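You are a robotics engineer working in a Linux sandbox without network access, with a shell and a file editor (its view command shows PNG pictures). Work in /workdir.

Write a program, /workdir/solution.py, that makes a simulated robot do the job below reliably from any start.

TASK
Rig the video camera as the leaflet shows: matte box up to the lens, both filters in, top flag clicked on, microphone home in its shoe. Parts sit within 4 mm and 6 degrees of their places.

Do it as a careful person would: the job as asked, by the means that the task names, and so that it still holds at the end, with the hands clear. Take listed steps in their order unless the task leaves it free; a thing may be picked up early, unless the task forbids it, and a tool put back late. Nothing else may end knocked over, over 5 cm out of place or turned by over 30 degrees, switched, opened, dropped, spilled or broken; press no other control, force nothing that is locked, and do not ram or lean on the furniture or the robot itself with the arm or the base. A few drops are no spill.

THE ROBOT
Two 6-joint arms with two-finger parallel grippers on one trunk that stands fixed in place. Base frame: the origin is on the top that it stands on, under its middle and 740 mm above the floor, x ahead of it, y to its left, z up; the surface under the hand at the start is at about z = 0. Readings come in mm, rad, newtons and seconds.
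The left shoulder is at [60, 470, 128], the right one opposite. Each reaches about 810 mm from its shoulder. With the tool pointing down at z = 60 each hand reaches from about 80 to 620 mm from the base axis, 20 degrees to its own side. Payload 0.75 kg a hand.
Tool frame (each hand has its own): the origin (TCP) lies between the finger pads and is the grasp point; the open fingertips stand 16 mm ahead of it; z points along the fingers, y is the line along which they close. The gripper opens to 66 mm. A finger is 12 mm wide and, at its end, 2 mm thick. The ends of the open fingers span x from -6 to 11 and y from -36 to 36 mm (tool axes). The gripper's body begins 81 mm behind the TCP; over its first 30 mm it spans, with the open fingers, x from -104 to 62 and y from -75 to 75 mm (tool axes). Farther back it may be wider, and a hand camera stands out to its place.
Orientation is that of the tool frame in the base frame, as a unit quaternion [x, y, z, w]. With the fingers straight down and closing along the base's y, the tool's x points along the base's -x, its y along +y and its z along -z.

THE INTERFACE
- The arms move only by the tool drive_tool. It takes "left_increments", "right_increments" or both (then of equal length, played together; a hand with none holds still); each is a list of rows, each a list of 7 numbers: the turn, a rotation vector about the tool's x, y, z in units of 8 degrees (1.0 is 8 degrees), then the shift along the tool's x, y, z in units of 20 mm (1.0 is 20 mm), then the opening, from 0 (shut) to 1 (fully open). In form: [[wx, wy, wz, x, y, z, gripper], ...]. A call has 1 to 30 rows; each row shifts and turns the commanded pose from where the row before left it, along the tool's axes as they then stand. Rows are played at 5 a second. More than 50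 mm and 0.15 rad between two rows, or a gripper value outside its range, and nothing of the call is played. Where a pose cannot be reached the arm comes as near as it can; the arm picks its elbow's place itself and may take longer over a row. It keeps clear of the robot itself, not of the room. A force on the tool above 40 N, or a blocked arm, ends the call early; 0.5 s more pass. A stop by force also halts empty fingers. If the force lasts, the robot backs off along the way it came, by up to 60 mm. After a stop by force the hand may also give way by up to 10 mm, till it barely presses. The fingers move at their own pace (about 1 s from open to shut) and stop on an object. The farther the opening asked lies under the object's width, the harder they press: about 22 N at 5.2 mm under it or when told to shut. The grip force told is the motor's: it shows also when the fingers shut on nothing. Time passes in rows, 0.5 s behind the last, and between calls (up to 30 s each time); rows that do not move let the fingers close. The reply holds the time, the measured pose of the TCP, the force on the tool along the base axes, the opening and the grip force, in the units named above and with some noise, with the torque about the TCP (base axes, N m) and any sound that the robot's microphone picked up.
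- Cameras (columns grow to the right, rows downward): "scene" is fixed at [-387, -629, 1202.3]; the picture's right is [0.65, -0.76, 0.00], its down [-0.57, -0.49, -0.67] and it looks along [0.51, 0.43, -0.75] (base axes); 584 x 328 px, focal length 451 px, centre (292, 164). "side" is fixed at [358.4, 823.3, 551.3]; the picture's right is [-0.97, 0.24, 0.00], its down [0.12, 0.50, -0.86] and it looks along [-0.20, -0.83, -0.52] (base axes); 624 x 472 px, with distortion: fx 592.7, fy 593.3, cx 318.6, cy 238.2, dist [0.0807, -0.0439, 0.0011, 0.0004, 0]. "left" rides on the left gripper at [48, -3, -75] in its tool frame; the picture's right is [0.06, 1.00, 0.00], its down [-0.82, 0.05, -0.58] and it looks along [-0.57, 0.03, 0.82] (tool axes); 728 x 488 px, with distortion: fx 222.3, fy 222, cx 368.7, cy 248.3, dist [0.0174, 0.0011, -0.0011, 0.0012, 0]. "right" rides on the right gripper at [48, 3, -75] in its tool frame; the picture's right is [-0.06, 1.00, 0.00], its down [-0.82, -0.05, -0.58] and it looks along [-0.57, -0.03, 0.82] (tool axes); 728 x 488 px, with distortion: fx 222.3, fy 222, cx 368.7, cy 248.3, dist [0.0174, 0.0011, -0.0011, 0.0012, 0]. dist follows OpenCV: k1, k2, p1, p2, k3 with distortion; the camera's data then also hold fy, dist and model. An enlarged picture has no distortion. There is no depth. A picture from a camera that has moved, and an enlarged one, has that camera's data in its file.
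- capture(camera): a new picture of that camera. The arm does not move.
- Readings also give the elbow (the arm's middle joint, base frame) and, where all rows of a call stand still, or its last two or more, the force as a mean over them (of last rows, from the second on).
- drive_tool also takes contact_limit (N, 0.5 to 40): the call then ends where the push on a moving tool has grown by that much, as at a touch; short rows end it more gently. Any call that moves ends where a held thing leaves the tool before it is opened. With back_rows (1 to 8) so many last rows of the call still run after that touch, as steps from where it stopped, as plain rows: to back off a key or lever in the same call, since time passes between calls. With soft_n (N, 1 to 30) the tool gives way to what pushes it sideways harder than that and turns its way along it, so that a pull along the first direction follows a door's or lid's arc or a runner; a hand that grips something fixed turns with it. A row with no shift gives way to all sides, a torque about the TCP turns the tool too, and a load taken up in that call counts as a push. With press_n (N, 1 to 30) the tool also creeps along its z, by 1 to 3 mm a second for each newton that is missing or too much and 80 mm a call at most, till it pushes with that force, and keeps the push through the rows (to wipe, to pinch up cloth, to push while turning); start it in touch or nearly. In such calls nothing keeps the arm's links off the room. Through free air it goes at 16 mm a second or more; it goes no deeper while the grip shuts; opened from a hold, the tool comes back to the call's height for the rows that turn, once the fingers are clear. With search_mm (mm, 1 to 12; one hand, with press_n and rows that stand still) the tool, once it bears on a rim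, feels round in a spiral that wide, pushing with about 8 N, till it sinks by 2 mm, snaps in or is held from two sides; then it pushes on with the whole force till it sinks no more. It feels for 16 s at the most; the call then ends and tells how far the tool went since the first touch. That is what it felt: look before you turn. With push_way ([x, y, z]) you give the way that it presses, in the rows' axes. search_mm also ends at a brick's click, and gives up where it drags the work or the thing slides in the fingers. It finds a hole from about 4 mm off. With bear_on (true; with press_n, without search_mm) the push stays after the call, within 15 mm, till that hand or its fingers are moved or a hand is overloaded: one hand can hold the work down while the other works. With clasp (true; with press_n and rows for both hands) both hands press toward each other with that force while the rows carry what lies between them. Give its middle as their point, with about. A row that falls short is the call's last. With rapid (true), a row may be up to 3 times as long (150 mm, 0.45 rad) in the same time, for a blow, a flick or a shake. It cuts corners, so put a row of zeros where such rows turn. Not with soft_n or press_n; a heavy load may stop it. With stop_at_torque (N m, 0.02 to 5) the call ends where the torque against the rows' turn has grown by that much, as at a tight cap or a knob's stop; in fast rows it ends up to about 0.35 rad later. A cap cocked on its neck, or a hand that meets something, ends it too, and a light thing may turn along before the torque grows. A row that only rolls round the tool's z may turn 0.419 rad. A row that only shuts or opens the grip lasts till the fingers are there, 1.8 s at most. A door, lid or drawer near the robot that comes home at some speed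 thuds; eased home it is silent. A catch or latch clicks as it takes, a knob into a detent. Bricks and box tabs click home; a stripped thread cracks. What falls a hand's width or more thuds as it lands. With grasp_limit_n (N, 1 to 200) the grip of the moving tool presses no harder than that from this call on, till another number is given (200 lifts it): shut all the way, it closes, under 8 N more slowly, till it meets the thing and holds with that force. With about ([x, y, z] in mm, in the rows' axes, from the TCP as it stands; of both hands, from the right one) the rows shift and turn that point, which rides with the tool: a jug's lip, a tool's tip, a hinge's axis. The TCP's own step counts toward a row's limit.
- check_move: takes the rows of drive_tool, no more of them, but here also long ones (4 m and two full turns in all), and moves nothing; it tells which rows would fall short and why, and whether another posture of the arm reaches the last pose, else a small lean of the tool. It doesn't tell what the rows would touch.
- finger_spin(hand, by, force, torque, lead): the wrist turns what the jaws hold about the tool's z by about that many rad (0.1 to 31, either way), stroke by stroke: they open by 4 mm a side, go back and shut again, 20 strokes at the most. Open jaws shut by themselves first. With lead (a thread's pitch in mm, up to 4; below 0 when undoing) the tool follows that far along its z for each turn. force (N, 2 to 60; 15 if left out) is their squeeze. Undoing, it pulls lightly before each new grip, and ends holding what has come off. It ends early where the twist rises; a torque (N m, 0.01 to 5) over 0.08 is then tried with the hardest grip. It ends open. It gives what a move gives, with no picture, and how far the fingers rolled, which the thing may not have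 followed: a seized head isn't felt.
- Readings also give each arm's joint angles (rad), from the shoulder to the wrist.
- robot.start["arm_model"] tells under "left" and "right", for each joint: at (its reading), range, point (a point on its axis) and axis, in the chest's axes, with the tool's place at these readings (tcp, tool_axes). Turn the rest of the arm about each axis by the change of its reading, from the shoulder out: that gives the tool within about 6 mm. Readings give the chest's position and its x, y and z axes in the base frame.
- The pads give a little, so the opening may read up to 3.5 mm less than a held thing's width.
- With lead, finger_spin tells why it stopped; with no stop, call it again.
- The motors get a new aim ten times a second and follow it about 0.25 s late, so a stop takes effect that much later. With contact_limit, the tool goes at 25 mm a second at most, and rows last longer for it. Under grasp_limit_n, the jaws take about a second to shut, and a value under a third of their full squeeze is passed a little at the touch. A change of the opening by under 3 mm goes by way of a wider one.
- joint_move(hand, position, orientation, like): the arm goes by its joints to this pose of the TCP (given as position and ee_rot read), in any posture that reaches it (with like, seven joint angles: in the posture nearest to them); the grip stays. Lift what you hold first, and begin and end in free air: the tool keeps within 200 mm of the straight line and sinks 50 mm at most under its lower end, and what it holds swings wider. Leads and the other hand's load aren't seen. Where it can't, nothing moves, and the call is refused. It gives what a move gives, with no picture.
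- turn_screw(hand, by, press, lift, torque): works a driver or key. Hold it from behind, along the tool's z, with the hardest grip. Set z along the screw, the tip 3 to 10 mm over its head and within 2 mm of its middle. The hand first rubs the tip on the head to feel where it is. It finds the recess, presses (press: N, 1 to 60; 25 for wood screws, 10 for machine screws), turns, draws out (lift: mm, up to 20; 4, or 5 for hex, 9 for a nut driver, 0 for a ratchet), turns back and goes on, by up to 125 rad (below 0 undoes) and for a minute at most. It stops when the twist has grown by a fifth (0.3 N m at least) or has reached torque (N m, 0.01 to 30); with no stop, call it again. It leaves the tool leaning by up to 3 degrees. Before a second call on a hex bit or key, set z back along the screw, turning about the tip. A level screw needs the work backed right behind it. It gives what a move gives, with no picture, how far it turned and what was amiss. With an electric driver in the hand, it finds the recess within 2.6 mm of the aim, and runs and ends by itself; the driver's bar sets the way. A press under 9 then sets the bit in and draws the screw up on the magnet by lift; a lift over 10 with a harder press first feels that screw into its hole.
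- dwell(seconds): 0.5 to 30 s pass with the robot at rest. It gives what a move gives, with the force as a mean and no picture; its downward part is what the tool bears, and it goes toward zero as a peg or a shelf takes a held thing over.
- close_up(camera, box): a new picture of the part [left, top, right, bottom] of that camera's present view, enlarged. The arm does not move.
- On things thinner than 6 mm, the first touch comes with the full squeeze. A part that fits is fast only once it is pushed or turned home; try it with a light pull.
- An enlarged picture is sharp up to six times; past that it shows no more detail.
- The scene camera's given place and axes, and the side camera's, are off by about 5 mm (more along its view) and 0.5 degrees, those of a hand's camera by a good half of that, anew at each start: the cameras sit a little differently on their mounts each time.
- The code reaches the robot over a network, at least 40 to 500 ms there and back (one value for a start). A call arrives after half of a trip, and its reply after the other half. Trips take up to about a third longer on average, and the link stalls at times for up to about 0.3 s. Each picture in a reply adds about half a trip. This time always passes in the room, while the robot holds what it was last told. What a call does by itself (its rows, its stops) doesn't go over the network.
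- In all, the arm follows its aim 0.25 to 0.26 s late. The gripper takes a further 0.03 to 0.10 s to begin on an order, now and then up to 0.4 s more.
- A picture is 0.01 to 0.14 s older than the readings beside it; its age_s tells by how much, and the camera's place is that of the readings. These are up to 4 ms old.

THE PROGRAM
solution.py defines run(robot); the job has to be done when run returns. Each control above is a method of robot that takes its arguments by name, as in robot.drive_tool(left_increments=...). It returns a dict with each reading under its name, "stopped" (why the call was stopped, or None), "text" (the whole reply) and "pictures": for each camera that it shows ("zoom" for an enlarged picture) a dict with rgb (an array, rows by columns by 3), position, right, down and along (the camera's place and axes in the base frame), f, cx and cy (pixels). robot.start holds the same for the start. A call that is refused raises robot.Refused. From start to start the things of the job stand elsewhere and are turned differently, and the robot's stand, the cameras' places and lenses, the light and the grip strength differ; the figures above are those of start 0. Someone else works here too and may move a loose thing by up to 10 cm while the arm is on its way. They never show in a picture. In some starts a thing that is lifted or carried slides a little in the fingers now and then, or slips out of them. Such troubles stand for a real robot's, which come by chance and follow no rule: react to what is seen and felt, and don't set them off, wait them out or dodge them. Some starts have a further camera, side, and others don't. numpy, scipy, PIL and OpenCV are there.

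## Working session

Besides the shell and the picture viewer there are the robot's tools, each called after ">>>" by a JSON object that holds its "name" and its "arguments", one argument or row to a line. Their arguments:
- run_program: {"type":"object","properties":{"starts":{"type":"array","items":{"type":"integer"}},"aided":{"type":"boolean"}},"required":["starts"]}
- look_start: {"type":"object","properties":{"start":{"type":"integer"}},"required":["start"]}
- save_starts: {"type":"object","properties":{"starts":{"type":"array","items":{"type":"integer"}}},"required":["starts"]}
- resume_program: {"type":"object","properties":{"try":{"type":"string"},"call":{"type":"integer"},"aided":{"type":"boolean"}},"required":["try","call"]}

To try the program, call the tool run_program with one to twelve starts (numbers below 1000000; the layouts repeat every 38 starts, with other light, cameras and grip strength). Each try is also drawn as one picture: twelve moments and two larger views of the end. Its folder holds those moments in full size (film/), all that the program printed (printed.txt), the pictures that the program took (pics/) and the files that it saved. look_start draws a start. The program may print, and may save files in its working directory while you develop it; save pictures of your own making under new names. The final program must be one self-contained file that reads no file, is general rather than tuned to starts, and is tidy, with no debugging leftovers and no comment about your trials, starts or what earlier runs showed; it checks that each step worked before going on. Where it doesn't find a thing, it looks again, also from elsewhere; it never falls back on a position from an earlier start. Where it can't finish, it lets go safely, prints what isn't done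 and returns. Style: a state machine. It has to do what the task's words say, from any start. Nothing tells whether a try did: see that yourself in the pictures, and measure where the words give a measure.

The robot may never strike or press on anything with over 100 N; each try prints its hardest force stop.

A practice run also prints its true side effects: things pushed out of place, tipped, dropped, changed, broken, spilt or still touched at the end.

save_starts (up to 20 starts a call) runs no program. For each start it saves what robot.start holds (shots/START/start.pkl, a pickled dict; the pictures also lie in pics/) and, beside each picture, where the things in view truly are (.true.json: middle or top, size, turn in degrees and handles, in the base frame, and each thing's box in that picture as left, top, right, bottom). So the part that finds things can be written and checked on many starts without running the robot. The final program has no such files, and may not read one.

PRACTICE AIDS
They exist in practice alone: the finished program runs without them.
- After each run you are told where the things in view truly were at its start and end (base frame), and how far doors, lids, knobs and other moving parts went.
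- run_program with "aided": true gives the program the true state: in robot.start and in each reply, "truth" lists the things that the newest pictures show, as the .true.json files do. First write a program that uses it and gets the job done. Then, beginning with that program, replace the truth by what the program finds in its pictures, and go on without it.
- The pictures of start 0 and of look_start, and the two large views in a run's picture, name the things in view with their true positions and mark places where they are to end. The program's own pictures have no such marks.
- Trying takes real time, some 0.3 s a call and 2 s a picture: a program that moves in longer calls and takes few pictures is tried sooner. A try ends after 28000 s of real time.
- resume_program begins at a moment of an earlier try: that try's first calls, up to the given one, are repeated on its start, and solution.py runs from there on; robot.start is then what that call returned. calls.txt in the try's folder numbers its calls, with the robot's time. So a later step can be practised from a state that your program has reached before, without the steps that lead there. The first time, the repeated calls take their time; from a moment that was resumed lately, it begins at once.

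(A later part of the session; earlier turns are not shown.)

```bash
cd /workdir; cat src/e_arm.py src/f_world.py
```

```text
# -------------------------------------------------------------------- arms

OTHER = {'left': 'right', 'right': 'left'}


class Setback(Exception):
    """A step did not work."""


class Arm:
    """Kinematics and joint-space motion of one arm; both arms count their angles the same way round."""

    GIVE = np.array([6.0, 3.4, 3.2, 15.0, 5.0, 20.0]) * 1e-3        # rad per N m
    FRICTION = np.array([4.2, 2.0, 6.5, 2.0, 2.5, 3.5]) * 1e-3      # rad
    LEVER = np.array([450, 500, 350, 200, 200, 50])
    FULL_GAP = 66.0

    def __init__(self, robot, name):
        self.robot, self.name = robot, name
        model, used = robot.start['arm_model'][name], [0, 1, 3, 4, 5, 6]
        shoulder, elbow, wrist = np.array(model['point'])[[1, 3, 5]]
        self.shoulder = shoulder + np.round(robot.start['chest position'])
        self.upper, self.fore, self.tool = norm(elbow - shoulder), norm(wrist - elbow), norm(model['tcp'] - wrist)
        self.crook = model['at'][3] - np.arccos(unit(elbow - shoulder) @ unit(wrist - elbow))
        self.low, self.high = np.array(model['range'])[used].T + [[0.1], [-0.1]]
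        self.low[2], self.low[4] = self.crook + 0.3, 0.2
        self.q = np.zeros(6)
        self.heard = []
        self.take(robot.start)
        self.aim, self.opening, self.aim_known = self.reading, self.gap, False
        self.learnt = np.zeros((6, 2))
        self.learnt_doubt = np.tile(np.diag([2e-3, 1.2e-3]) ** 2, (6, 1, 1))

    def frames(self, q):
        """The tool's pose, and each joint's axis with a point on it."""
        waist = rot(q[0] * Z)
        elbow = self.shoulder + self.upper * waist @ rot((q[1] + self.crook) * Y) @ Z
        fore = waist @ rot((q[1] + q[2]) * Y) @ rot(q[3] * Z)
        wrist = elbow + self.fore * fore[:, 2]
        R = fore @ rot(q[4] * Y) @ rot(q[5] * Z)
        axes = np.array([Z, waist[:, 1], waist[:, 1], fore[:, 2], fore[:, 1], R[:, 2]])
        points = np.array([self.shoulder, self.shoulder, elbow, wrist, wrist, wrist])
        return pose(R, wrist + self.tool * R[:, 2]), axes, points

    def forward(self, q):
        return self.frames(q)[0]

    def inverse(self, T):
        w = T[:3, 3] - self.tool * T[:3, 2] - self.shoulder
        bend = np.arccos(np.clip((w @ w - self.upper ** 2 - self.fore ** 2) / (2 * self.upper * self.fore), -1, 1))
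        lean = np.arctan2(np.hypot(w[0], w[1]), w[2])
        lean -= np.arctan2(self.fore * np.sin(bend), self.upper + self.fore * np.cos(bend))
        waist = np.arctan2(w[1], w[0])
        R = (rot(waist * Z) @ rot((lean + bend) * Y)).T @ T[:3, :3]
        return np.array([waist, lean - self.crook, bend + self.crook, np.arctan2(R[1, 2], R[0, 2]),
                         np.arccos(np.clip(R[2, 2], -1, 1)), np.arctan2(R[2, 1], -R[2, 0])])

    def leeway(self, q):
        """How far the joints stay from the ends of their useful range."""
        return min((q - self.low).min(), (self.high - q).min())

    def take(self, reply):
        self.note(pose(Rotation.from_quat(reply[self.name + '_ee_rot']).as_matrix(), reply[self.name + '_position']))
        self.gap = reply[self.name + '_finger_gap']
        self.force = np.array(reply.get(self.name + '_mean force', reply[self.name + '_wrist_force']))
        self.heard += [sound for sound in ('click', 'thud') if sound in reply['text'].lower()]

    def note(self, reading):
        self.reading, self.q = reading, self.inverse(reading)

    def play(self, aims, **options):
        """Sends one row for each set of joint angles; tells why the robot stopped early, if it did."""
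        rows = []
        for q in aims:
            T = self.forward(q)
            step, self.aim = offset(inv(self.aim) @ T), T
            rows.append([*(step[3:] / (8 * DEG)).tolist(), *(step[:3] / 20).tolist(),
                         float(np.clip(self.opening / self.FULL_GAP, 0, 1))])
        for first in range(0, len(rows), 30):
            reply = self.robot.drive_tool(**{self.name + '_increments': rows[first:first + 30]}, **options)
            self.take(reply)
            if reply['stopped']:
                self.aim, self.aim_known = self.forward(self.aim_for(self.q)), False
                return reply['stopped']
        return None

    def anchor(self):
        """Rows count from the commanded pose, which only a move to a given pose makes known. Needs free air."""
        T = self.forward(self.aim_for(self.q))
        try:
            self.take(self.robot.joint_move(hand=self.name, position=T[:3, 3].tolist(),
                                            orientation=Rotation.from_matrix(T[:3, :3]).as_quat().tolist()))
        except self.robot.Refused:
            return
        self.aim, self.aim_known = T, True

    def aim_for(self, q, way=0.0, push=np.zeros(3)):
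        """The command that brings the joints to q against weight and friction, with that push at the tool."""
        T, axes, points = self.frames(q)
        torque = np.cross(axes, T[:3, 3] - points) @ push / 1000
        for last, at, weight in ((2, points[1:3].mean(0), 7.8), (3, points[2:4].mean(0), 7.4), (6, apply(T, (-15, 0, -120)), 6.9)):
            torque[:last] += np.cross(axes, at - points)[:last, 2] * weight / 1000
        friction = self.FRICTION + self.learnt[:, 1]
        friction[1] += 1.3e-3 * abs(torque[1])
        return q + self.GIVE * torque + self.learnt[:, 0] + way * friction

    def grip(self, opening, **options):
        self.opening = opening
        self.play([self.aim_for(self.q)] * 5, **options)

    def between(self, a, b, mm, angle):
        """Joint angles from a to b, in steps of the tool no longer than given."""
        poses = [self.forward(a + s * (b - a)) for s in np.linspace(0, 1, 7)]
        steps = np.array([offset(inv(A) @ B) for A, B in zip(poses, poses[1:])])
        n = int(np.ceil(6 * max(norm(steps[:, :3]).max() / mm, norm(steps[:, 3:]).max() / angle) + 1e-9))
        return [a + (b - a) * k / n for k in range(1, n + 1)]

    def travel(self, stations, pace=30.0):
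        """Goes through the stations, starting and stopping gently."""
        if not self.aim_known:
            self.anchor()
        aims, a = [], self.q
        for b in stations:
            n = len(self.between(a, b, pace, pace * 0.0045)) + 2
            speed = np.minimum(np.minimum(np.arange(1, n + 1), np.arange(n, 0, -1)), 3)
            aims += [self.aim_for(a + s * (b - a)) for s in np.cumsum(speed) / speed.sum()]
            a = b
        stopped = self.play(aims + aims[-1:])
        if stopped:
            raise Setback(f'the {self.name} arm was stopped on its way ({stopped})')

    def creep(self, stations, pace=3.0, free=True, push=np.zeros(3)):
        """Moves finely: each joint is aimed ahead by what its friction takes, and relaxed at the end.

        In free air the result also refines what is known of each joint's sag and friction.
        """
        aims, a, way = [], self.q, np.zeros(6)
        for b in stations:
            turned = np.where(abs(b - a) * self.LEVER > 0.05, np.sign(b - a), way)
            steps = ([a] if (turned != way)[:3].any() else []) + self.between(a, b, pace, pace * 0.008)
            aims += [self.aim_for(q, turned, push) for q in steps]
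            a, way = b, turned
        stopped = self.play(aims + aims[-1:] * 2 + [self.aim_for(a)])
        for j in np.flatnonzero(way) if free and not stopped else ():
            row, doubt = np.array([1, way[j]]), self.learnt_doubt[j]
            doubt += np.diag([5e-4, 2.5e-4]) ** 2
            gain = doubt @ row / (row @ doubt @ row + 2e-3 ** 2)
            doubt -= np.outer(gain, row @ doubt)
            self.learnt[j] += gain * np.clip(a[j] - self.q[j], -8e-3, 8e-3)
        return stopped


# ---------------------------------------------------------------- estimate

class Fit:
    """The pose T of a shape in a camera's frame that best matches a picture's edges, near a guess."""

    def __init__(self, picture, shape, guess, covariance, blockers):
        self.picture, self.shape, self.guess, self.blockers = picture, shape, guess, blockers
        self.stiffness = np.linalg.inv(covariance)
        self.T, self.quality, self.count, self.surprise, self.information = guess, 0.0, 0, 0.0, np.zeros((6, 6))
        self.merit = -np.inf
        for start in self.candidates(guess, np.linalg.cholesky(covariance)):
            self.refine(start)

    def candidates(self, T, root):
        """A few rough poses, from a random search that narrows step by step."""
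        sight = Sight(self.picture, self.shape, T, self.blockers, most=220)
        self.count = len(sight)
        if len(sight) < 12:
            return []
        random = np.random.default_rng(0)
        flow = sight.flow @ root
        power, modes = np.linalg.eigh(np.einsum('nik,nil->kl', flow, flow) / len(sight))
        pixels = np.sqrt(np.maximum(power, 1e-9))
        flow = np.float32(flow @ modes).reshape(-1, 6).T
        z = random.normal(size=(3000 if pixels[-1] > 8 else 600, 6)) * np.where(pixels > 0.7, 1.3, 0.5)
        z[0] = 0
        wide = pixels[-1] > 20
        for slack in [s for s in (16, 8, 4, 2) if s <= max(2, pixels[-1]) and not (wide and s == 2)]:
            for _ in range(3):
                uv = sight.uv + (z @ flow).reshape(len(z), -1, 2)
                score = self.picture.closeness(uv, sight.normal, slack) @ sight.weight / sight.weight.sum()
                z = z[np.argsort(0.003 * (z * z).sum(1) - score)]
                leaders = z[distinct(z[:300] * pixels, 0.8 * slack, 14)]
                jitter = random.normal(size=(36 * len(leaders), 6)) * np.minimum(0.6, 0.5 * slack / pixels)
                z = np.vstack([leaders, np.repeat(leaders, 36, 0) + jitter])
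        poses = [T @ nudge(root @ modes @ leader) for leader in leaders[distinct(leaders * pixels, 3, 3)]]
        if wide:
            narrow = root @ modes * np.minimum(0.8, 7 / pixels)
            return [closer for rough in poses[:2] for closer in self.candidates(rough, narrow)[:2]]
        return poses

    def refine(self, T):
        for width in (3.0, 1.8, 1.2):
            sight = Sight(self.picture, self.shape, T, self.blockers)
            if len(sight) < 12:
                return
            where, clear = self.picture.crossings(sight.uv, sight.normal, int(2 * width) + 3)
            n, J = np.arange(len(sight)), sight.across
            gone, step = offset(inv(self.guess) @ T), np.zeros(6)
            for _ in range(4):
                agree = clear * np.exp(-0.5 * ((where - (J @ step)[:, None]) / np.hypot(width, sight.blur)[:, None]) ** 2)
                pick = agree.argmax(1)
                weight = agree[n, pick] * sight.precision
                information = J.T @ (J * weight[:, None])
                step = np.linalg.solve(information + self.stiffness, J.T @ (weight * where[n, pick]) - self.stiffness @ gone)
            T = T @ nudge(step)
        quality = agree[n, pick] @ sight.weight / sight.weight.sum()
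        surprise = (gone + step) @ self.stiffness @ (gone + step)
        merit = quality - 0.002 * surprise - 2 / len(sight)
        if merit > self.merit:
            self.T, self.quality, self.count, self.surprise, self.merit = T, quality, len(sight), surprise, merit
            self.information = information


def distinct(points, apart, most):
    """The numbers of the first points that each lie that far from all earlier chosen ones."""
    chosen, free = [], np.ones(len(points), bool)
    while free.any() and len(chosen) < most:
        chosen.append(free.argmax())
        free &= norm(points - points[chosen[-1]]) > apart
    return chosen


def seen_from(C, blockers):
    back = inv(C)
    return [(shape, back @ T, grow) for shape, T, grow in blockers]


class World:
    """One Kalman filter over the poses of things and cameras and the errors of the arms' readings."""

    OFFSET = np.array([1.2, 0.8, 1.0, 4.0, 2.0, 2.0]) * DEG
    PLAY = np.array([0.06, 0.06, 0.08, 0.25, 0.15, 0.25]) * DEG
    SAG = np.array([0.4, 0.5, 0.4]) * DEG
    FOOTING = np.array([3.0, 3.0, 1.5])

    def __init__(self, arms):
        self.arms = arms
        self.value, self.slot, self.parent, self.P = {}, {}, {}, np.zeros((0, 0))
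        self.posture = {hand: arm.q for hand, arm in arms.items()}
        for hand in arms:
            self.put(hand, np.zeros(18), np.r_[self.OFFSET, self.PLAY, self.SAG, self.FOOTING])

    def put(self, name, value, spread, parent=None):
        if name not in self.slot:
            self.slot[name] = len(self.P) + np.arange(len(spread))
            self.P = np.pad(self.P, (0, len(spread)))
        k = self.slot[name]
        self.P[k, :] = self.P[:, k] = 0
        self.P[k, k] = np.square(spread)
        self.value[name], self.parent[name] = value, parent

    def forget(self, name):
        self.value.pop(name, None)
        self.parent.pop(name, None)

    def loosen(self, name, spread, about=np.eye(4)):
        """Allows that a thing has moved by so much in the frame `about`, which is given in its own."""
        root = adjoint(about) * spread
        self.P[np.ix_(self.slot[name], self.slot[name])] += root @ root.T

    def attach(self, name, parent):
        T, G = self.relation(name, parent)
        F = np.eye(len(self.P))
        F[self.slot[name]] = G
        self.P = F @ self.P @ F.T
        self.value[name], self.parent[name] = T, parent

    def things(self):
        return [name for name in SHAPES if name in self.value]

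    def rides_on(self, name, carrier):
        return name is not None and (name == carrier or self.rides_on(self.parent.get(name), carrier))

    def follow_arms(self):
        """The play in the joints changes as they move."""
        for hand, arm in self.arms.items():
            keep = np.exp(-0.02 - abs(arm.q - self.posture[hand]).max() / 0.25)
            self.posture[hand] = arm.q
            k = self.slot[hand][6:12]
            self.value[hand][6:12] *= keep
            self.P[k, :] *= keep
            self.P[:, k] *= keep
            self.P[k, k] += (1 - keep ** 2) * self.PLAY ** 2

    @staticmethod
    def joint_errors(q):
        """How the true joint angles differ from those read, per unit of each error term."""
        upper, fore, tool = np.sin([q[1] + 0.2, q[1] + q[2], q[1] + q[2] + q[4] * np.cos(q[3])])
        sag = np.zeros((6, 3))
        sag[[1, 2, 4], [0, 1, 2]] = 0.7 * upper + 0.5 * fore + 0.1 * tool - 0.6, fore + 0.2 * tool - 0.9, tool
        return np.c_[np.eye(6), np.eye(6), sag, np.zeros((6, 3))]

    def hand_frames(self, hand, q):
        T, axes, points = self.arms[hand].frames(q + self.joint_errors(q) @ self.value[hand])
        footing = self.value[hand][15:]
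        return shift(*footing) @ T, axes, points + footing

    def joints_for(self, hand, T):
        """The joint readings at which the hand truly has the pose T."""
        q = self.arms[hand].inverse(shift(*-self.value[hand][15:]) @ T)
        return q - self.joint_errors(q - self.value[hand][:6]) @ self.value[hand]

    def locate(self, name):
        """A frame's pose, and how it moves, in its own axes, with the filter's state."""
        if name is None:
            return np.eye(4), np.zeros((6, len(self.P)))
        if name in self.arms:
            q = self.arms[name].q
            T, axes, points = self.hand_frames(name, q)
            own = np.r_[np.cross(points, axes).T, axes.T] @ self.joint_errors(q)
            own[:3, 15:] = np.eye(3)
            J = np.zeros((6, len(self.P)))
            J[:, self.slot[name]] = adjoint(inv(T)) @ own
            return T, J
        T, J = self.locate(self.parent[name])
        J = adjoint(inv(self.value[name])) @ J
        J[:, self.slot[name]] += np.eye(6)
        return T @ self.value[name], J

    def relation(self, name, frame):
        (A, JA), (B, JB) = self.locate(name), self.locate(frame)
        T = inv(B) @ A
        return T, JA - adjoint(inv(T)) @ JB

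    def where(self, name, frame=None):
        return self.relation(name, frame)[0]

    def doubt(self, name, frame, point=(0, 0, 0)):
        """Standard deviations of a thing's pose in a frame, taken at one of its points."""
        G = adjoint(shift(*-np.array(point, float))) @ self.relation(name, frame)[1]
        return np.sqrt(np.maximum(np.diag(G @ self.P @ G.T), 0))

    def covariance(self, name, frame):
        G = self.relation(name, frame)[1]
        return G @ self.P @ G.T + np.diag(spread6(0.01, 0.005) ** 2)

    def correct(self, name, frame, T, information):
        """Takes in that the thing has the pose T in the frame, with the given information matrix."""
        moved = np.zeros(len(self.P))
        for _ in range(3):
            now, G = self.relation(name, frame)
            gain = self.P @ G.T @ information @ np.linalg.inv(np.eye(6) + G @ self.P @ G.T @ information)
            step = gain @ (offset(inv(now) @ T) + G @ moved) - moved
            moved += step
            for key, value in self.value.items():
                d = step[self.slot[key]]
                self.value[key] = value + d if key in self.arms else value @ nudge(d)
        self.P = self.P - gain @ G @ self.P
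        self.P = (self.P + self.P.T) / 2

    def limbs(self, hand, q):
        shoulder, elbow, wrist = self.hand_frames(hand, q)[2][1:4]
        found = [(PEDESTAL, shift(*shoulder))]
        for a, b in ((shoulder, elbow), (elbow, wrist)):
            u, v = spokes(unit(b - a), 4)[:2]
            found.append((LIMB, pose(np.c_[u, v, unit(b - a)], a)))
        return found

    def shape(self, name):
        return hand_shape(round(self.arms[name].gap)) if name in self.arms else SHAPES[name]

    def blockers(self, name, camera, absent=None):
        """All that may stand between a camera and a thing: shapes, poses and margins."""
        found = [(TRUNK, np.eye(4), 6.0)]
        for hand in sorted(set(self.arms) - {absent}):
            found += [(shape, T, 6.0) for shape, T in self.limbs(hand, self.arms[hand].q)]
            if hand != name:
                found.append((self.shape(hand), self.where(hand), 0.7 if camera == hand else 2.0))
        return found + [(SHAPES[other], self.where(other), 0.0 if other in ('stand', 'box') else 0.3)
                        for other in self.things() if other != name]

    def fit(self, picture, eye, name, extra=0.0):
        shape = self.shape(name)
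        slack = adjoint(shift(*shape.middle)) * (spread6(0.5, 0.4) + extra)
        covariance = 2 * self.covariance(name, eye) + slack @ slack.T
        blockers = seen_from(self.where(eye), self.blockers(name, self.parent[eye]))
        return Fit(picture, shape, self.where(name, eye), covariance, blockers)

    def absorb(self, fit, eye, name):
        """Takes a fit in, less the pull of its guess, and with no more trust than the models deserve."""
        H = fit.information + 1e-4 * fit.stiffness
        gone = offset(inv(fit.guess) @ fit.T)
        T = fit.T @ nudge(np.linalg.solve(H + 0.3 * fit.stiffness, fit.stiffness @ gone))
        middle = fit.shape.middle
        root = np.c_[adjoint(shift(*middle)) * spread6(0.08, 0.05), np.r_[0.003 * (inv(T)[:3, 3] - middle), 0, 0, 0]]
        self.correct(name, eye, T, np.linalg.inv(np.linalg.inv(H) + root @ root.T))
```

```bash
cd /workdir; cat src/g_vision.py src/h_plan.py src/j_hands.py
```

```text
# ------------------------------------------------------------------ vision

def camera_pose(data):
    u, _, v = np.linalg.svd(np.c_[data['right'], data['down'], data['along']])
    return pose(u @ v, data['position'])


def eye_of(camera):
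    return camera + ' eye'


class Vision:
    """Takes pictures and feeds what they show to the estimate."""

    def __init__(self, robot, world):
        self.robot, self.world = robot, world
        self.lens, self.mount = {}, {}
        for camera, data in robot.start['pictures'].items():
            self.lens[camera] = Picture(data)
            if camera in world.arms:
                self.mount[camera] = inv(world.arms[camera].reading) @ camera_pose(data)
                world.put(eye_of(camera), self.mount[camera], spread6((1.6, 1.6, 2.9), 0.3), camera)
                self.match(self.lens[camera], camera, camera)
            else:
                world.put(eye_of(camera), camera_pose(data), spread6((4, 4, 8), 0.45))
        self.fixed = [camera for camera in self.lens if camera not in self.mount]

    def shoot(self, camera, points=None):
        """A new picture, enlarged to the given points of the base frame; None if they are out of view."""
        lens = self.lens[camera]
        if points is None:
            data = self.robot.capture(camera=camera)['pictures'][camera]
        else:
            C = apply(inv(self.world.where(eye_of(camera))), points)
            full = np.array([lens.width, lens.height])
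            uv = np.clip(lens.project(C[C[:, 2] > 10]), 0, full)
            if not len(uv) or np.ptp(uv, axis=0).min() < 3:
                return None
            size = full * np.clip((np.ptp(uv, axis=0) + 14) / full, 1 / 6, 0.99).max()
            low = np.clip((uv.min(0) + uv.max(0) - size) / 2, 0.5, full - size - 0.5)
            data = self.robot.close_up(camera=camera, box=np.r_[low, low + size].round(1).tolist())['pictures']['zoom']
        if camera in self.mount:
            self.world.arms[camera].note(camera_pose(data) @ inv(self.mount[camera]))
        self.world.follow_arms()
        return Picture(data)

    def match(self, picture, camera, name):
        fit = self.world.fit(picture, eye_of(camera), name)
        if fit.quality < 0.45 or fit.count < 25:
            return False
        self.world.absorb(fit, eye_of(camera), name)
        return True

    def look(self, camera, names, points=None):
        """Looks at the things, or at these points of them; tells which were seen."""
        if points is None:
            points = np.vstack([apply(self.world.where(name), SHAPES[name].points) for name in names])
        picture = self.shoot(camera, points)
        return [name for name in names if picture and self.match(picture, camera, name)]


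# ---------------------------------------------------------------- planning

def separation(a, A, b, B, enough):
    """About how far apart two placed shapes are, if it is less than `enough`."""
    T = inv(B) @ A
    if -b.depth(apply(T, [a.middle]))[0] - a.reach > enough or -a.depth(apply(inv(T), [b.middle]))[0] - b.reach > enough:
        return enough
    return min(enough, -b.depth(apply(T, a.skin)).max(), -a.depth(apply(inv(T), b.skin)).max())


class Room:
    """The space that one arm, with what it carries, can move in."""

    AMPLE = 28.0

    def __init__(self, world, hand, gap=None, ignore=(), load=None, alone=False, reserved=()):
        self.world, self.hand, self.arm = world, hand, world.arms[hand]
        self.carried = [(hand_shape(round(self.arm.gap if gap is None else gap)), np.eye(4))]
        self.carried += self.load(hand) if load is None else load
        self.fixed = [(TRUNK, np.eye(4), 12.0)]
        self.fixed += [(SHAPES[name], world.where(name), 8.0 if name == 'leaflet' else 0.0) for name in world.things()
                       if name not in ignore and not any(world.rides_on(name, h) for h in world.arms)]
        other = OTHER[hand]
        for q in [] if alone else [world.arms[other].q, *reserved]:
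            T = world.hand_frames(other, q)[0]
            self.fixed += [(shape, B, 15.0) for shape, B in world.limbs(other, q) + [(world.shape(other), T)]]
            self.fixed += [(shape, T @ B, 0.0) for shape, B in self.load(other)]

    def load(self, hand):
        return [(SHAPES[name], self.world.where(name, hand)) for name in self.world.things()
                if self.world.rides_on(name, hand)]

    def clearance(self, q, floor=0.0):
        T = self.world.hand_frames(self.hand, q)[0]
        pedestal, upper, fore = self.world.limbs(self.hand, q)
        carried = [(shape, T @ B) for shape, B in self.carried]
        least = self.AMPLE
        for shape, A in carried:
            least = min(least, apply(A, shape.points)[:, 2].min() - floor)
            for own in (pedestal, upper):
                least = separation(shape, A, *own, least)
        for shape, A in carried + [upper, fore]:
            for other, B, margin in self.fixed:
                least = separation(shape, A, other, B, least + margin) - margin
        return least

    def raised(self, q, up, back):
        """The posture with the wrist higher and drawn in, and the tool as it was if the wrist allows."""
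        T, _, points = self.arm.frames(q)
        wrist = points[3] - self.arm.shoulder
        out = norm(wrist[:2])
        moved = np.r_[wrist[:2] * max(out - back, min(out, 230)) / out, min(wrist[2] + up, 470)]
        moved[:2] *= min(1, np.sqrt(580 ** 2 - moved[2] ** 2) / norm(moved[:2]))
        return np.clip(self.arm.inverse(shift(*(moved - wrist)) @ T), self.arm.low, self.arm.high)

    def route(self, goal):
        """Stations of a free way from where the arm is to the goal, or None."""
        a = self.arm.q
        nodes = np.array([a, goal] + [self.raised(a + s * (goal - a), up, back)
                                      for s in (0, 0.5, 1) for up in (40, 110, 220) for back in (0, 110, 300)])
        ends = np.array([self.clearance(q) for q in nodes[:2]])

        def free(i, j):
            for q in self.arm.between(nodes[i], nodes[j], 22, 0.15):
                needed = (ends - 3 + 0.1 * norm((q - nodes[:2]) * Arm.LEVER)).min()
                if self.clearance(q) < min(needed, self.AMPLE - 3):
                    return False
            return True

        cost, checked = cdist(nodes * Arm.LEVER, nodes * Arm.LEVER) + 60, set()
        for _ in range(120):
            before = dijkstra(cost, indices=1, return_predecessors=True)[1]
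            path = [0]
            while before[path[-1]] >= 0:
                path.append(before[path[-1]])
            if len(path) == 1:
                break
            for leg in zip(path, path[1:]):
                if leg not in checked and not free(*leg):
                    cost[leg] = cost[leg[::-1]] = 0
                    break
                checked.add(leg)
            else:
                return nodes[path[1:]]
        return None

    def viewpoints(self, spot, distances, heights=(15, 30, 50, 75)):
        """Postures in which the hand's camera has the spot in its free view, each with the camera's pose."""
        mount = self.world.where(eye_of(self.hand), self.hand)
        for distance, height, bearing, dip in itertools.product(distances, heights, range(0, 360, 15), (3, 20, 52)):
            R = rot(bearing * DEG * Z) @ rot((90 + height + dip) * DEG * Y)
            ray = rot(bearing * DEG * Z) @ rot(height * DEG * Y) @ X
            T = pose(R, spot - distance * ray - R @ mount[:3, 3])
            q = self.world.joints_for(self.hand, T)
            if self.arm.leeway(q) > 0.03 and abs(q[3]) < 2:
                yield q, T @ mount


# ------------------------------------------------------------------- parts

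TIP = np.array([3.5, 0, 15])


def holds(tip, closing, leans):
    """Tool poses from above with the fingertips at `tip`, leaning about the line along which they close."""
    frames = [rot(lean * DEG * closing) @ np.c_[np.cross(Z, side * closing), side * closing, -Z]
              for lean in leans for side in (1, -1)]
    return [pose(R, tip - R @ TIP) for R in frames]


class Part:
    """How a part is held, and along which of its axes and how far it slides into its place."""

    def __init__(self, width, opening, grips, way, slide, lift, nose):
        self.width, self.opening, self.grips = width, opening, grips
        self.way, self.slide, self.lift, self.nose = way, slide, lift, np.array(nose, float)


LEANS = range(-56, 57, 4)
PARTS = {'box': Part(55.8, 66, holds((0, 0, 131.5), X, LEANS), -X, 65.6, 40, [(-27.8, -30, 15.75), (-27.8, 30, 15.75)]),
         'red': Part(26, 42, holds((0, -21, 93), Y, LEANS), -Z, 81.5, 40, [(0, -37, 0), (0, 37, 0)]),
         'blue': Part(26, 42, holds((0, 21, 93), Y, LEANS), -Z, 81.5, 40, [(0, -37, 0), (0, 37, 0)]),
         'flag': Part(41.8, 58, holds((-26.6, 0, 4), Y, LEANS), -Z, 8, 40, [(-26.6, -12, 0), (-26.6, 12, 0)]),
         'mic': Part(23.1, 46, holds((-9, 0, 20), Y, LEANS), X, 29.9, 40, [(17.3, -9.8, 1.7), (17.3, 9.8, 1.7)])}


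class Hands:
    """Motions of the two hands, guided by the estimate."""

    def __init__(self, world, vision):
        self.world, self.vision, self.arms = world, vision, world.arms

    def goto(self, hand, q, **room):
        stations = Room(self.world, hand, **room).route(q)
        if stations is None:
            raise Setback(f'no free way for the {hand} arm')
        self.arms[hand].travel(stations)

    def rest_posture(self, hand):
        arm = self.arms[hand]
        inward = -0.35 * np.sign(arm.shoulder[1])
        return arm.inverse(shift(*arm.shoulder) @ turn(inward * Z) @ pose(rot(np.pi * Y), (200, 0, 170)))

    def park(self, hand):
        if abs(self.arms[hand].q - self.rest_posture(hand)).max() > 0.05:
            self.goto(hand, self.rest_posture(hand))

    def stations(self, hand, poses):
        found, A = [], self.world.where(hand)
        for B in poses:
            step = offset(inv(A) @ B)
            n = int(max(norm(step[:3]) / 10, norm(step[3:]) / 0.08)) + 1
            found += [self.world.joints_for(hand, A @ nudge(step * k / n)) for k in range(1, n + 1)]
            A = B
        return found

    def glide(self, hand, *poses, **manner):
        """Moves the hand along straight lines through the poses."""
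        return self.arms[hand].creep(self.stations(hand, poses), **manner)

    def trim(self, hand, goal, frame, tolerance, tries=5):
        """Nudges the fewest joints till a frame that rides with the hand is within the tolerances of its goal."""
        arm = self.arms[hand]
        for _ in range(tries):
            T, axes, points = self.world.hand_frames(hand, arm.q)
            miss = offset(inv(T @ frame) @ goal @ frame) / tolerance
            if abs(miss).max() < 1:
                return
            J = adjoint(inv(T @ frame)) @ np.r_[np.cross(points, axes).T, axes.T] / tolerance[:, None]
            steps = [np.linalg.solve((J * used).T @ (J * used) + np.eye(6) / 0.03 ** 2, (J * used).T @ miss)
                     for used in corners(*[(0, 1)] * 6)[1:]]
            arm.creep([arm.q + min(steps, key=lambda step: norm(miss - J @ step) ** 2 + 0.5 * np.count_nonzero(step))])

    def home(self, name, out=0.0):
        """A part's place on the rig, or so far short of it."""
        host, place = PLACES[name]
        return self.world.where(host) @ place @ shift(*(-out * PARTS[name].way))

    def choose_grip(self, name):
        part, world, choices = PARTS[name], self.world, []
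        for hand, arm in self.arms.items():
            room = Room(world, hand, part.opening, [name], alone=True)
            for G in part.grips:
                poses = [world.where(name), self.home(name), shift(z=part.lift) @ world.where(name), self.home(name, part.slide + 8)]
                qs = [world.joints_for(hand, T @ G) for T in poses]
                leeway = min(arm.leeway(q) for q in qs)
                if leeway > 0:
                    clear = min(room.clearance(q, -10) for q in qs[:2])
                    choices.append((min(leeway, 0.25) + 0.05 * min(clear, 7) - 0.2 * np.arccos(-G[2, 2]), hand, G, leeway, clear))
        if not choices:
            raise Setback(f'the {TITLES[name]} is out of reach')
        return max(choices, key=lambda choice: choice[0])[1:]

    def watch(self, hand, name, T, reserved):
        """Brings a free hand to where its camera best adds to what the other sees of a part at T and its place."""
        world, part, host, holder = self.world, PARTS[name], PLACES[name][0], OTHER[hand]
        nose, across = apply(T, part.nose.mean(0)), T[:3, :3] @ spokes(part.way, 4)[:2].T
        scene = [(SHAPES[thing], world.where(thing), world.blockers(thing, holder, hand)) for thing in (name, host)]

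        def knowledge(C):
            ray = nose - C[:3, 3]
            covariance = np.outer(ray, ray) * 0.005 ** 2
            for shape, B, blockers in scene:
                lens = Lens(5 * norm(ray), centre=300 - 5 * norm(ray) * Lens(1, centre=(0, 0)).project(apply(inv(C), nose)))
                sight = Sight(lens, shape, inv(C) @ B, seen_from(C, blockers), most=150, spacing=14)
                J = sight.across @ adjoint(inv(B) @ shift(*nose)) / sight.scale[:, None] / (0.4 + 0.002 * norm(ray))
                covariance += np.linalg.inv(J.T @ (J * sight.weight[:, None]) + np.diag(spread6(2, 0.4) ** -2))[:3, :3]
                covariance += np.eye(3) / (1 + len(sight))
            return np.linalg.inv(covariance)

        known = 0.3 * knowledge(world.where(eye_of(holder)))
        room = Room(world, hand, reserved=reserved)
        views = [(np.trace(across.T @ np.linalg.inv(known + knowledge(C)) @ across), q)
                 for q, C in room.viewpoints(nose, (140, 190, 250))]
        for _, q in sorted(views, key=lambda view: view[0]):
            stations = room.route(q) if room.clearance(q) > 20 else None
            if stations is not None:
                self.arms[hand].travel(stations)
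                return True
        return False
```

```bash
cd /workdir; cat exp/devwrap.py exp/e1.py tools/dev.py tools/ov.py tools/jl.py tools/table.py
```

```text
# ======== dev
import pickle, time
np.set_printoptions(suppress=True, precision=2, linewidth=200)
TRUE={'video camera':'rig','matte box':'box','red filter':'red','blue filter':'blue','top flag':'flag','orange microphone':'mic','filter stand':'stand','leaflet':'leaflet'}
def truepose(t): return pose(rot(Z*t['yaw']*DEG),[t['centre'][0],t['centre'][1],t['foot_top_z'][0]])
class Dev:
    calls=[];fits=[];lines=[];t=0;truth={}
def say(*a):
    Dev.lines.append(f'[{len(Dev.calls)} {Dev.t:.0f}s] '+' '.join(f'{x:.2f}' if isinstance(x,float) else str(x) for x in a))
def six(d):
    if np.ndim(d)==2: d=offset(d)
    return '('+' '.join(f'{x:.1f}' for x in d[:3])+' | '+' '.join(f'{x/DEG:.1f}' for x in d[3:])+')'
def _strip(r):
    return {**r,'pictures':{k:{a:b for a,b in v.items() if a!='rgb'} for k,v in r['pictures'].items()}}
class Tap:
    def __init__(s,robot): s.r=robot;s.start=robot.start;s.Refused=robot.Refused
    def __getattr__(s,n):
        def f(**k):
            r=getattr(s.r,n)(**k);Dev.calls.append((n,k,_strip(r)));Dev.t=r.get('t',Dev.t)
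            for t in r.get('truth') or []: Dev.truth[TRUE.get(t['name'])]=t
            extra=[l for l in r['text'].split('\n') if not l.startswith(('t:','left_','right_','chest','left joints','right joints'))]
            if n=='drive_tool' and (r['stopped'] or extra): say('REPLY',r['stopped'],extra)
            return r
        return f
def _key(w,sh):
    for k,v in {**SHAPES,'LIMB':LIMB,'PEDESTAL':PEDESTAL,'TRUNK':TRUNK,**{round(a.gap):w.shape(h) for h,a in w.arms.items()}}.items():
        if v is sh: return k
_trim=Hands.trim
def _trim2(self,hand,goal,frame,tol,tries=5):
    o=[]
    for k in range(tries+1):
        m=offset(inv(goal@frame)@self.world.where(hand)@frame);o.append(six(m))
        if abs(m/tol).max()<1 or k==tries: break
        _trim(self,hand,goal,frame,tol,1)
    say(' trim',*o)
Hands.trim=_trim2
_fit=World.fit
def _fit2(self,picture,eye,name,*a,**k):
    f=_fit(self,picture,eye,name,*a,**k)
    if f.count>=12:
        s=Sight(picture,f.shape,f.T,f.blockers)
        Dev.fits.append(dict(call=getattr(picture,'call',len(Dev.calls)),eye=eye,name=name,T=f.T,guess=f.guess,q=f.quality,n=f.count,uv=np.float16(s.uv),gaps={h:a.gap for h,a in self.arms.items()},blockers=[(_key(self,b[0]),b[1],b[2]) for b in f.blockers]))
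        m=shift(*f.shape.middle)
        say('  fit',eye[:-4],name,f'q{f.quality:.2f} n{f.count} s{f.surprise:.0f}',six(inv(f.guess@m)@f.T@m),'WIDE' if a or k else '')
    return f
World.fit=_fit2
_pinit=Picture.__init__
def _pinit2(self,data): _pinit(self,data);self.call=len(Dev.calls)
Picture.__init__=_pinit2
def wrap(main):
    def run(robot):
        import traceback
        t=time.process_time()
        try: main(Tap(robot))
        except Exception: say(traceback.format_exc());print(traceback.format_exc()[-600:])
        say('cpu',time.process_time()-t)
        open('log.txt','w').write('\n'.join(Dev.lines)+'\n');pickle.dump((_strip(robot.start),Dev.calls,Dev.fits),open('log.pkl','wb'))
    return run
def setup(robot):
    arms={h:Arm(robot,h) for h in OTHER};w=World(arms);v=Vision(robot,w);H=Hands(w,v)
    th={TRUE[t['name']]:truepose(t) for t in robot.start['truth']}
    th['rig']=th['rig']@shift(z=.75)
    for n in th:
        if n not in IN_STAND: w.put(n,th[n],spread6((5,5,.4),(.05,.05,3)))
    for n in IN_STAND: w.put(n,IN_STAND[n],spread6((.7,.7,.3),(.2,1.5,.7)),'stand')
    for c in('scene','left','right'):
        for n in('rig','stand','box','flag','mic'): v.match(v.lens[c],c,n)
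    for h in arms: H.park(h)
    for n in('rig','stand','box'): v.look('scene',[n])
    for h in arms: v.look(h,['rig'])
    return arms,w,v,H
def pick(H,name):
    w,v,part=H.world,H.vision,PARTS[name]
    hand,G,lee,clear=H.choose_grip(name);arm=H.arms[hand];say('grip',name,hand,G[:3,2],G[:3,0],lee,clear)
    H.park(OTHER[hand])
    arm.opening=part.opening
    H.goto(hand,w.joints_for(hand,shift(z=60)@w.where(name)@G))
    names=['stand',name] if name in IN_STAND else [name]
    w.loosen(names[0],spread6((3,3,0),(0,0,2)))
    if name not in v.look(hand,names): raise Setback('not seen')
    H.glide(hand,shift(z=22)@w.where(name)@G,pace=7);v.look(hand,names)
    H.glide(hand,w.where(name)@G);v.look(hand,names)
    H.trim(hand,w.where(name)@G,np.eye(4),spread6((1.2,.8,1.2),.7))
    arm.grip(0);say('gap',arm.gap)
    w.attach(name,hand);w.loosen(name,spread6(1.5,3),G);v.look(hand,[name]);say('in hand',six(inv(G)@w.where(hand,name)))
    H.glide(hand,shift(z=part.lift)@w.where(hand),free=False);w.loosen(name,spread6(1.5,3),G);v.look(hand,[name]);say('lifted',six(inv(G)@w.where(hand,name)),arm.gap,arm.force)
    return hand,G
def err(H,name):
    n=shift(*PARTS[name].nose.mean(0));return offset(inv(H.home(name)@n)@H.world.where(name)@n)
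def lookall(H,hand,name,cams):
    w,v,part=H.world,H.vision,PARTS[name];host=PLACES[name][0];o=[]
    if host=='box': w.loosen('box',spread6((.3,.03,.03),.03))
    for c in cams:
        P=apply(w.where(name),(part.nose[:,None]+corners(*[(-28,28)]*3)).reshape(-1,3))
        v.look(c,[name,host] if c==hand else [host,name],P if c!=hand or name!='box' else None)
        o+=[c,six(err(H,name))]
    say(' err',*o)
def align(H,hand,name,G):
    w,v,part=H.world,H.vision,PARTS[name];arm=H.arms[hand]
    goal=lambda out,up=0:shift(z=up)@H.home(name,out)@w.where(hand,name)
    H.goto(hand,w.joints_for(hand,goal(part.slide+15,12*(name=='mic'))))
    w.loosen(name,spread6(.5,1),G);lookall(H,hand,name,[hand,'scene'])
    t=time.process_time();ok=H.watch(OTHER[hand],name,H.home(name,part.slide+4),[w.joints_for(hand,goal(0))]);say('watch',ok,time.process_time()-t,w.where(eye_of(OTHER[hand]),name)[:3,3])
    lookall(H,hand,name,[OTHER[hand]])
    nose=shift(*part.nose.mean(0));tol=spread6(.35+1.0*abs(part.way),.5);up=.5*(name=='mic');bite={'flag':3.5,'mic':4,'box':4}.get(name,6)
    for k in range(8):
        H.glide(hand,goal(part.slide+3,up),pace=2,free=k==0);w.loosen(name,spread6(.1,.2),G);lookall(H,hand,name,[hand,OTHER[hand]])
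        H.trim(hand,goal(part.slide+2.5,up),w.where(name,hand)@nose,tol)
        H.glide(hand,goal(part.slide-bite,0),pace=1.2,free=False);say('PECK',k,'force',arm.force,'by reading',six(err(H,name)),arm.heard)
        w.loosen(name,spread6(.3,1),G);lookall(H,hand,name,[hand,OTHER[hand]])
        if -err(H,name)[:3]@part.way<part.slide-bite+2: break
    return goal
def insert(H,hand,name,G,goal,outs):
    w,v,part=H.world,H.vision,PARTS[name];arm=H.arms[hand]
    for out in outs:
        H.glide(hand,goal(max(out,-1),.3*(name=='mic')),pace=2,free=False,push=-min(out,0)*H.home(name)[:3,:3]@part.way);say('OUT',out,'force',arm.force,'by reading',six(err(H,name)),arm.heard)
        w.loosen(name,spread6(.4,1),G);lookall(H,hand,name,[hand,OTHER[hand]]);say('in hand',six(inv(G)@w.where(hand,name)))
        if -err(H,name)[:3]@part.way>max(out,0)+7: return False
    return True
def release(H,hand,name,G):
    w,v,part=H.world,H.vision,PARTS[name];arm=H.arms[hand]
    arm.grip(min(66,part.width+7));w.attach(name,PLACES[name][0]);w.loosen(name,spread6(1.5,1.5),shift(*SHAPES[name].middle))
    H.glide(hand,shift(z=45)@w.where(hand),pace=6,free=False);arm.opening=66;lookall(H,hand,name,[hand,OTHER[hand],'scene']);say('truth',Dev.truth[name]['centre'],Dev.truth['box']['centre'])
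def main(robot):
    arms,w,v,H=setup(robot)
    for name,outs in(('box',[50,20,-2]),('red',[65,30,0]),('blue',[65,30,0]),('flag',[0,-4,-8,-12,-16]),('mic',[15,0,-3])):
        hand,G=pick(H,name);goal=align(H,hand,name,G)
        if not insert(H,hand,name,G,goal,outs): print(name,'stuck');return
        release(H,hand,name,G);print(name,six(err(H,name)))
run=wrap(main)
import os
os.environ['OMP_NUM_THREADS']='1';os.environ['OPENBLAS_NUM_THREADS']='1'
import glob,json,pickle,time,sys
for _f in sorted(glob.glob('/workdir/src/*.py')): exec(compile(open(_f).read(),_f,'exec'))
sys.path.insert(0,'/workdir/tools')
from mont import mont
np.set_printoptions(suppress=True,precision=2,linewidth=200)
TRUE={'video camera':'rig','matte box':'box','red filter':'red','blue filter':'blue','top flag':'flag','orange microphone':'mic','filter stand':'stand','leaflet':'leaflet'}
def truepose(t): return pose(rot(Z*t['yaw']*DEG),[t['centre'][0],t['centre'][1],t['foot_top_z'][0]])
def truth(s):
    th={}
    for f in glob.glob(f'/workdir/shots/{s%38}/pics/*.true.json'):
        for t in json.load(open(f))['things']: th[TRUE[t['name']]]=truepose(t)
    return th
def start(s): return pickle.load(open(f'/workdir/shots/{s}/start.pkl','rb'))
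def campose(p):
    R=np.c_[p['right'],p['down'],p['along']];u,_,v=np.linalg.svd(R);return pose(u@v,p['position'])
def overlay(pic,shape,T,blockers=(),im=None,col=(0,255,0),gamma=.6,k=1):
    if im is None:
        im=np.uint8(255*(pic.rgb/255)**gamma)
        if k!=1: im=cv2.resize(im,None,fx=k,fy=k,interpolation=cv2.INTER_CUBIC)
    s=Sight(pic,shape,T,blockers,spacing=4/k)
    for u,v in (s.uv+.5)*k-.5:
        im[int(round(v)),int(round(u))]=col
    return im
# ov.py rundir cols scale call...
import sys,pickle,glob,numpy as np,cv2
sys.path.insert(0,'/workdir/tools')
from mont import mont
from PIL import Image
d=glob.glob('/workdir/runs/'+sys.argv[1])[0];S,calls,fits=pickle.load(open(d+'/log.pkl','rb'));ims=[];k=float(sys.argv[3])
files=sorted((f for f in glob.glob(d+'/pics/*.png') if '/000_' not in f[len(d):]),key=lambda f:int(f.split('/')[-1].split('_')[0]));pc=[i+1 for i,c in enumerate(calls) if c[2]['pictures']]
if len(files)!=len(pc): print('count',len(files),len(pc))
F=dict(zip(pc,files))
for a in sys.argv[4:]:
    raw=a.endswith('r');c=int(a.rstrip('r'))
    f=[F[c]] if c in F else []
    if not f: print('no picture',c);continue
    im=np.uint8(255*(np.asarray(Image.open(f[0]).convert('RGB'))/255)**.6);im=cv2.resize(im,None,fx=k,fy=k,interpolation=cv2.INTER_AREA if k<1 else cv2.INTER_CUBIC)
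    for x in fits:
        if x['call']==c and not raw:
            for u,v in (x['uv'].astype(float)+.5)*k-.5: im[min(int(round(v)),im.shape[0]-1),min(int(round(u)),im.shape[1]-1)]=(0,255,0) if x['q']>.45 else (255,0,255)
    cv2.putText(im,str(c),(20,14),0,.5,(255,255,0));ims.append(im)
mont(ims,'/workdir/view/a.png',int(sys.argv[2]),1.0,label=False)
import sys;sys.path.insert(0,'/workdir/tools')
from dev import *
from types import SimpleNamespace as NS
def load(d,h):
    S,calls,fits=pickle.load(open(glob.glob('/workdir/runs/'+d)[0]+'/log.pkl','rb'))[:3]
    arm=Arm(NS(start=S),h);aim=arm.reading;M=inv(arm.reading)@campose(S['pictures'][h]);out=[]
    for i,(n,k,r) in enumerate(calls):
        if n=='drive_tool' and h+'_increments' in k:
            q0=arm.q;A=[]
            for row in k[h+'_increments']:
                aim=aim@nudge(np.r_[np.array(row[3:6])*20,np.array(row[:3])*8*DEG]);A.append(arm.inverse(aim))
            arm.take(r);out.append(NS(i=i+1,q0=q0,A=np.array(A),q=arm.q,qr=arm.q,t=r['t'],f=arm.force,k=k,r=r))
            if r['stopped']: aim=arm.reading
        elif k.get('camera')==h and out:
            arm.note(campose(list(r['pictures'].values())[0])@inv(M));out[-1].q=arm.q
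    return arm,out
if __name__=='__main__':
    arm,out=load(sys.argv[1],sys.argv[2]);f=lambda v:' '.join(f'{x*1e3:6.1f}' for x in v[:5])
    for m in out:
        if abs(m.q-m.q0).max()<.15: print(f'{m.i:3d} moved',f(m.q-m.q0),'| aim-q',f(m.A[-2]-m.q),'| rest-q',f(m.A[-1]-m.q))
import json,pickle,glob
for s in range(40):
    th={}
    for c in ['scene','left','right','side']:
        try:
            for t in json.load(open(f'shots/{s}/pics/000_{c}.true.json'))['things']: th[t['name']]=t
        except Exception as e: print(s,c,'none')
    o=f'{s:2d}'
    for n in ['video camera','matte box','top flag','filter stand','orange microphone','leaflet']:
        t=th.get(n)
        o+=' | '+(f"{t['centre'][0]:.0f},{t['centre'][1]:.0f},{t['yaw']:.0f}" if t else '-')
    o+=' '+str([n for n in th if n not in ['video camera','matte box','top flag','filter stand','orange microphone','leaflet','red filter','blue filter']])
    print(o)
```

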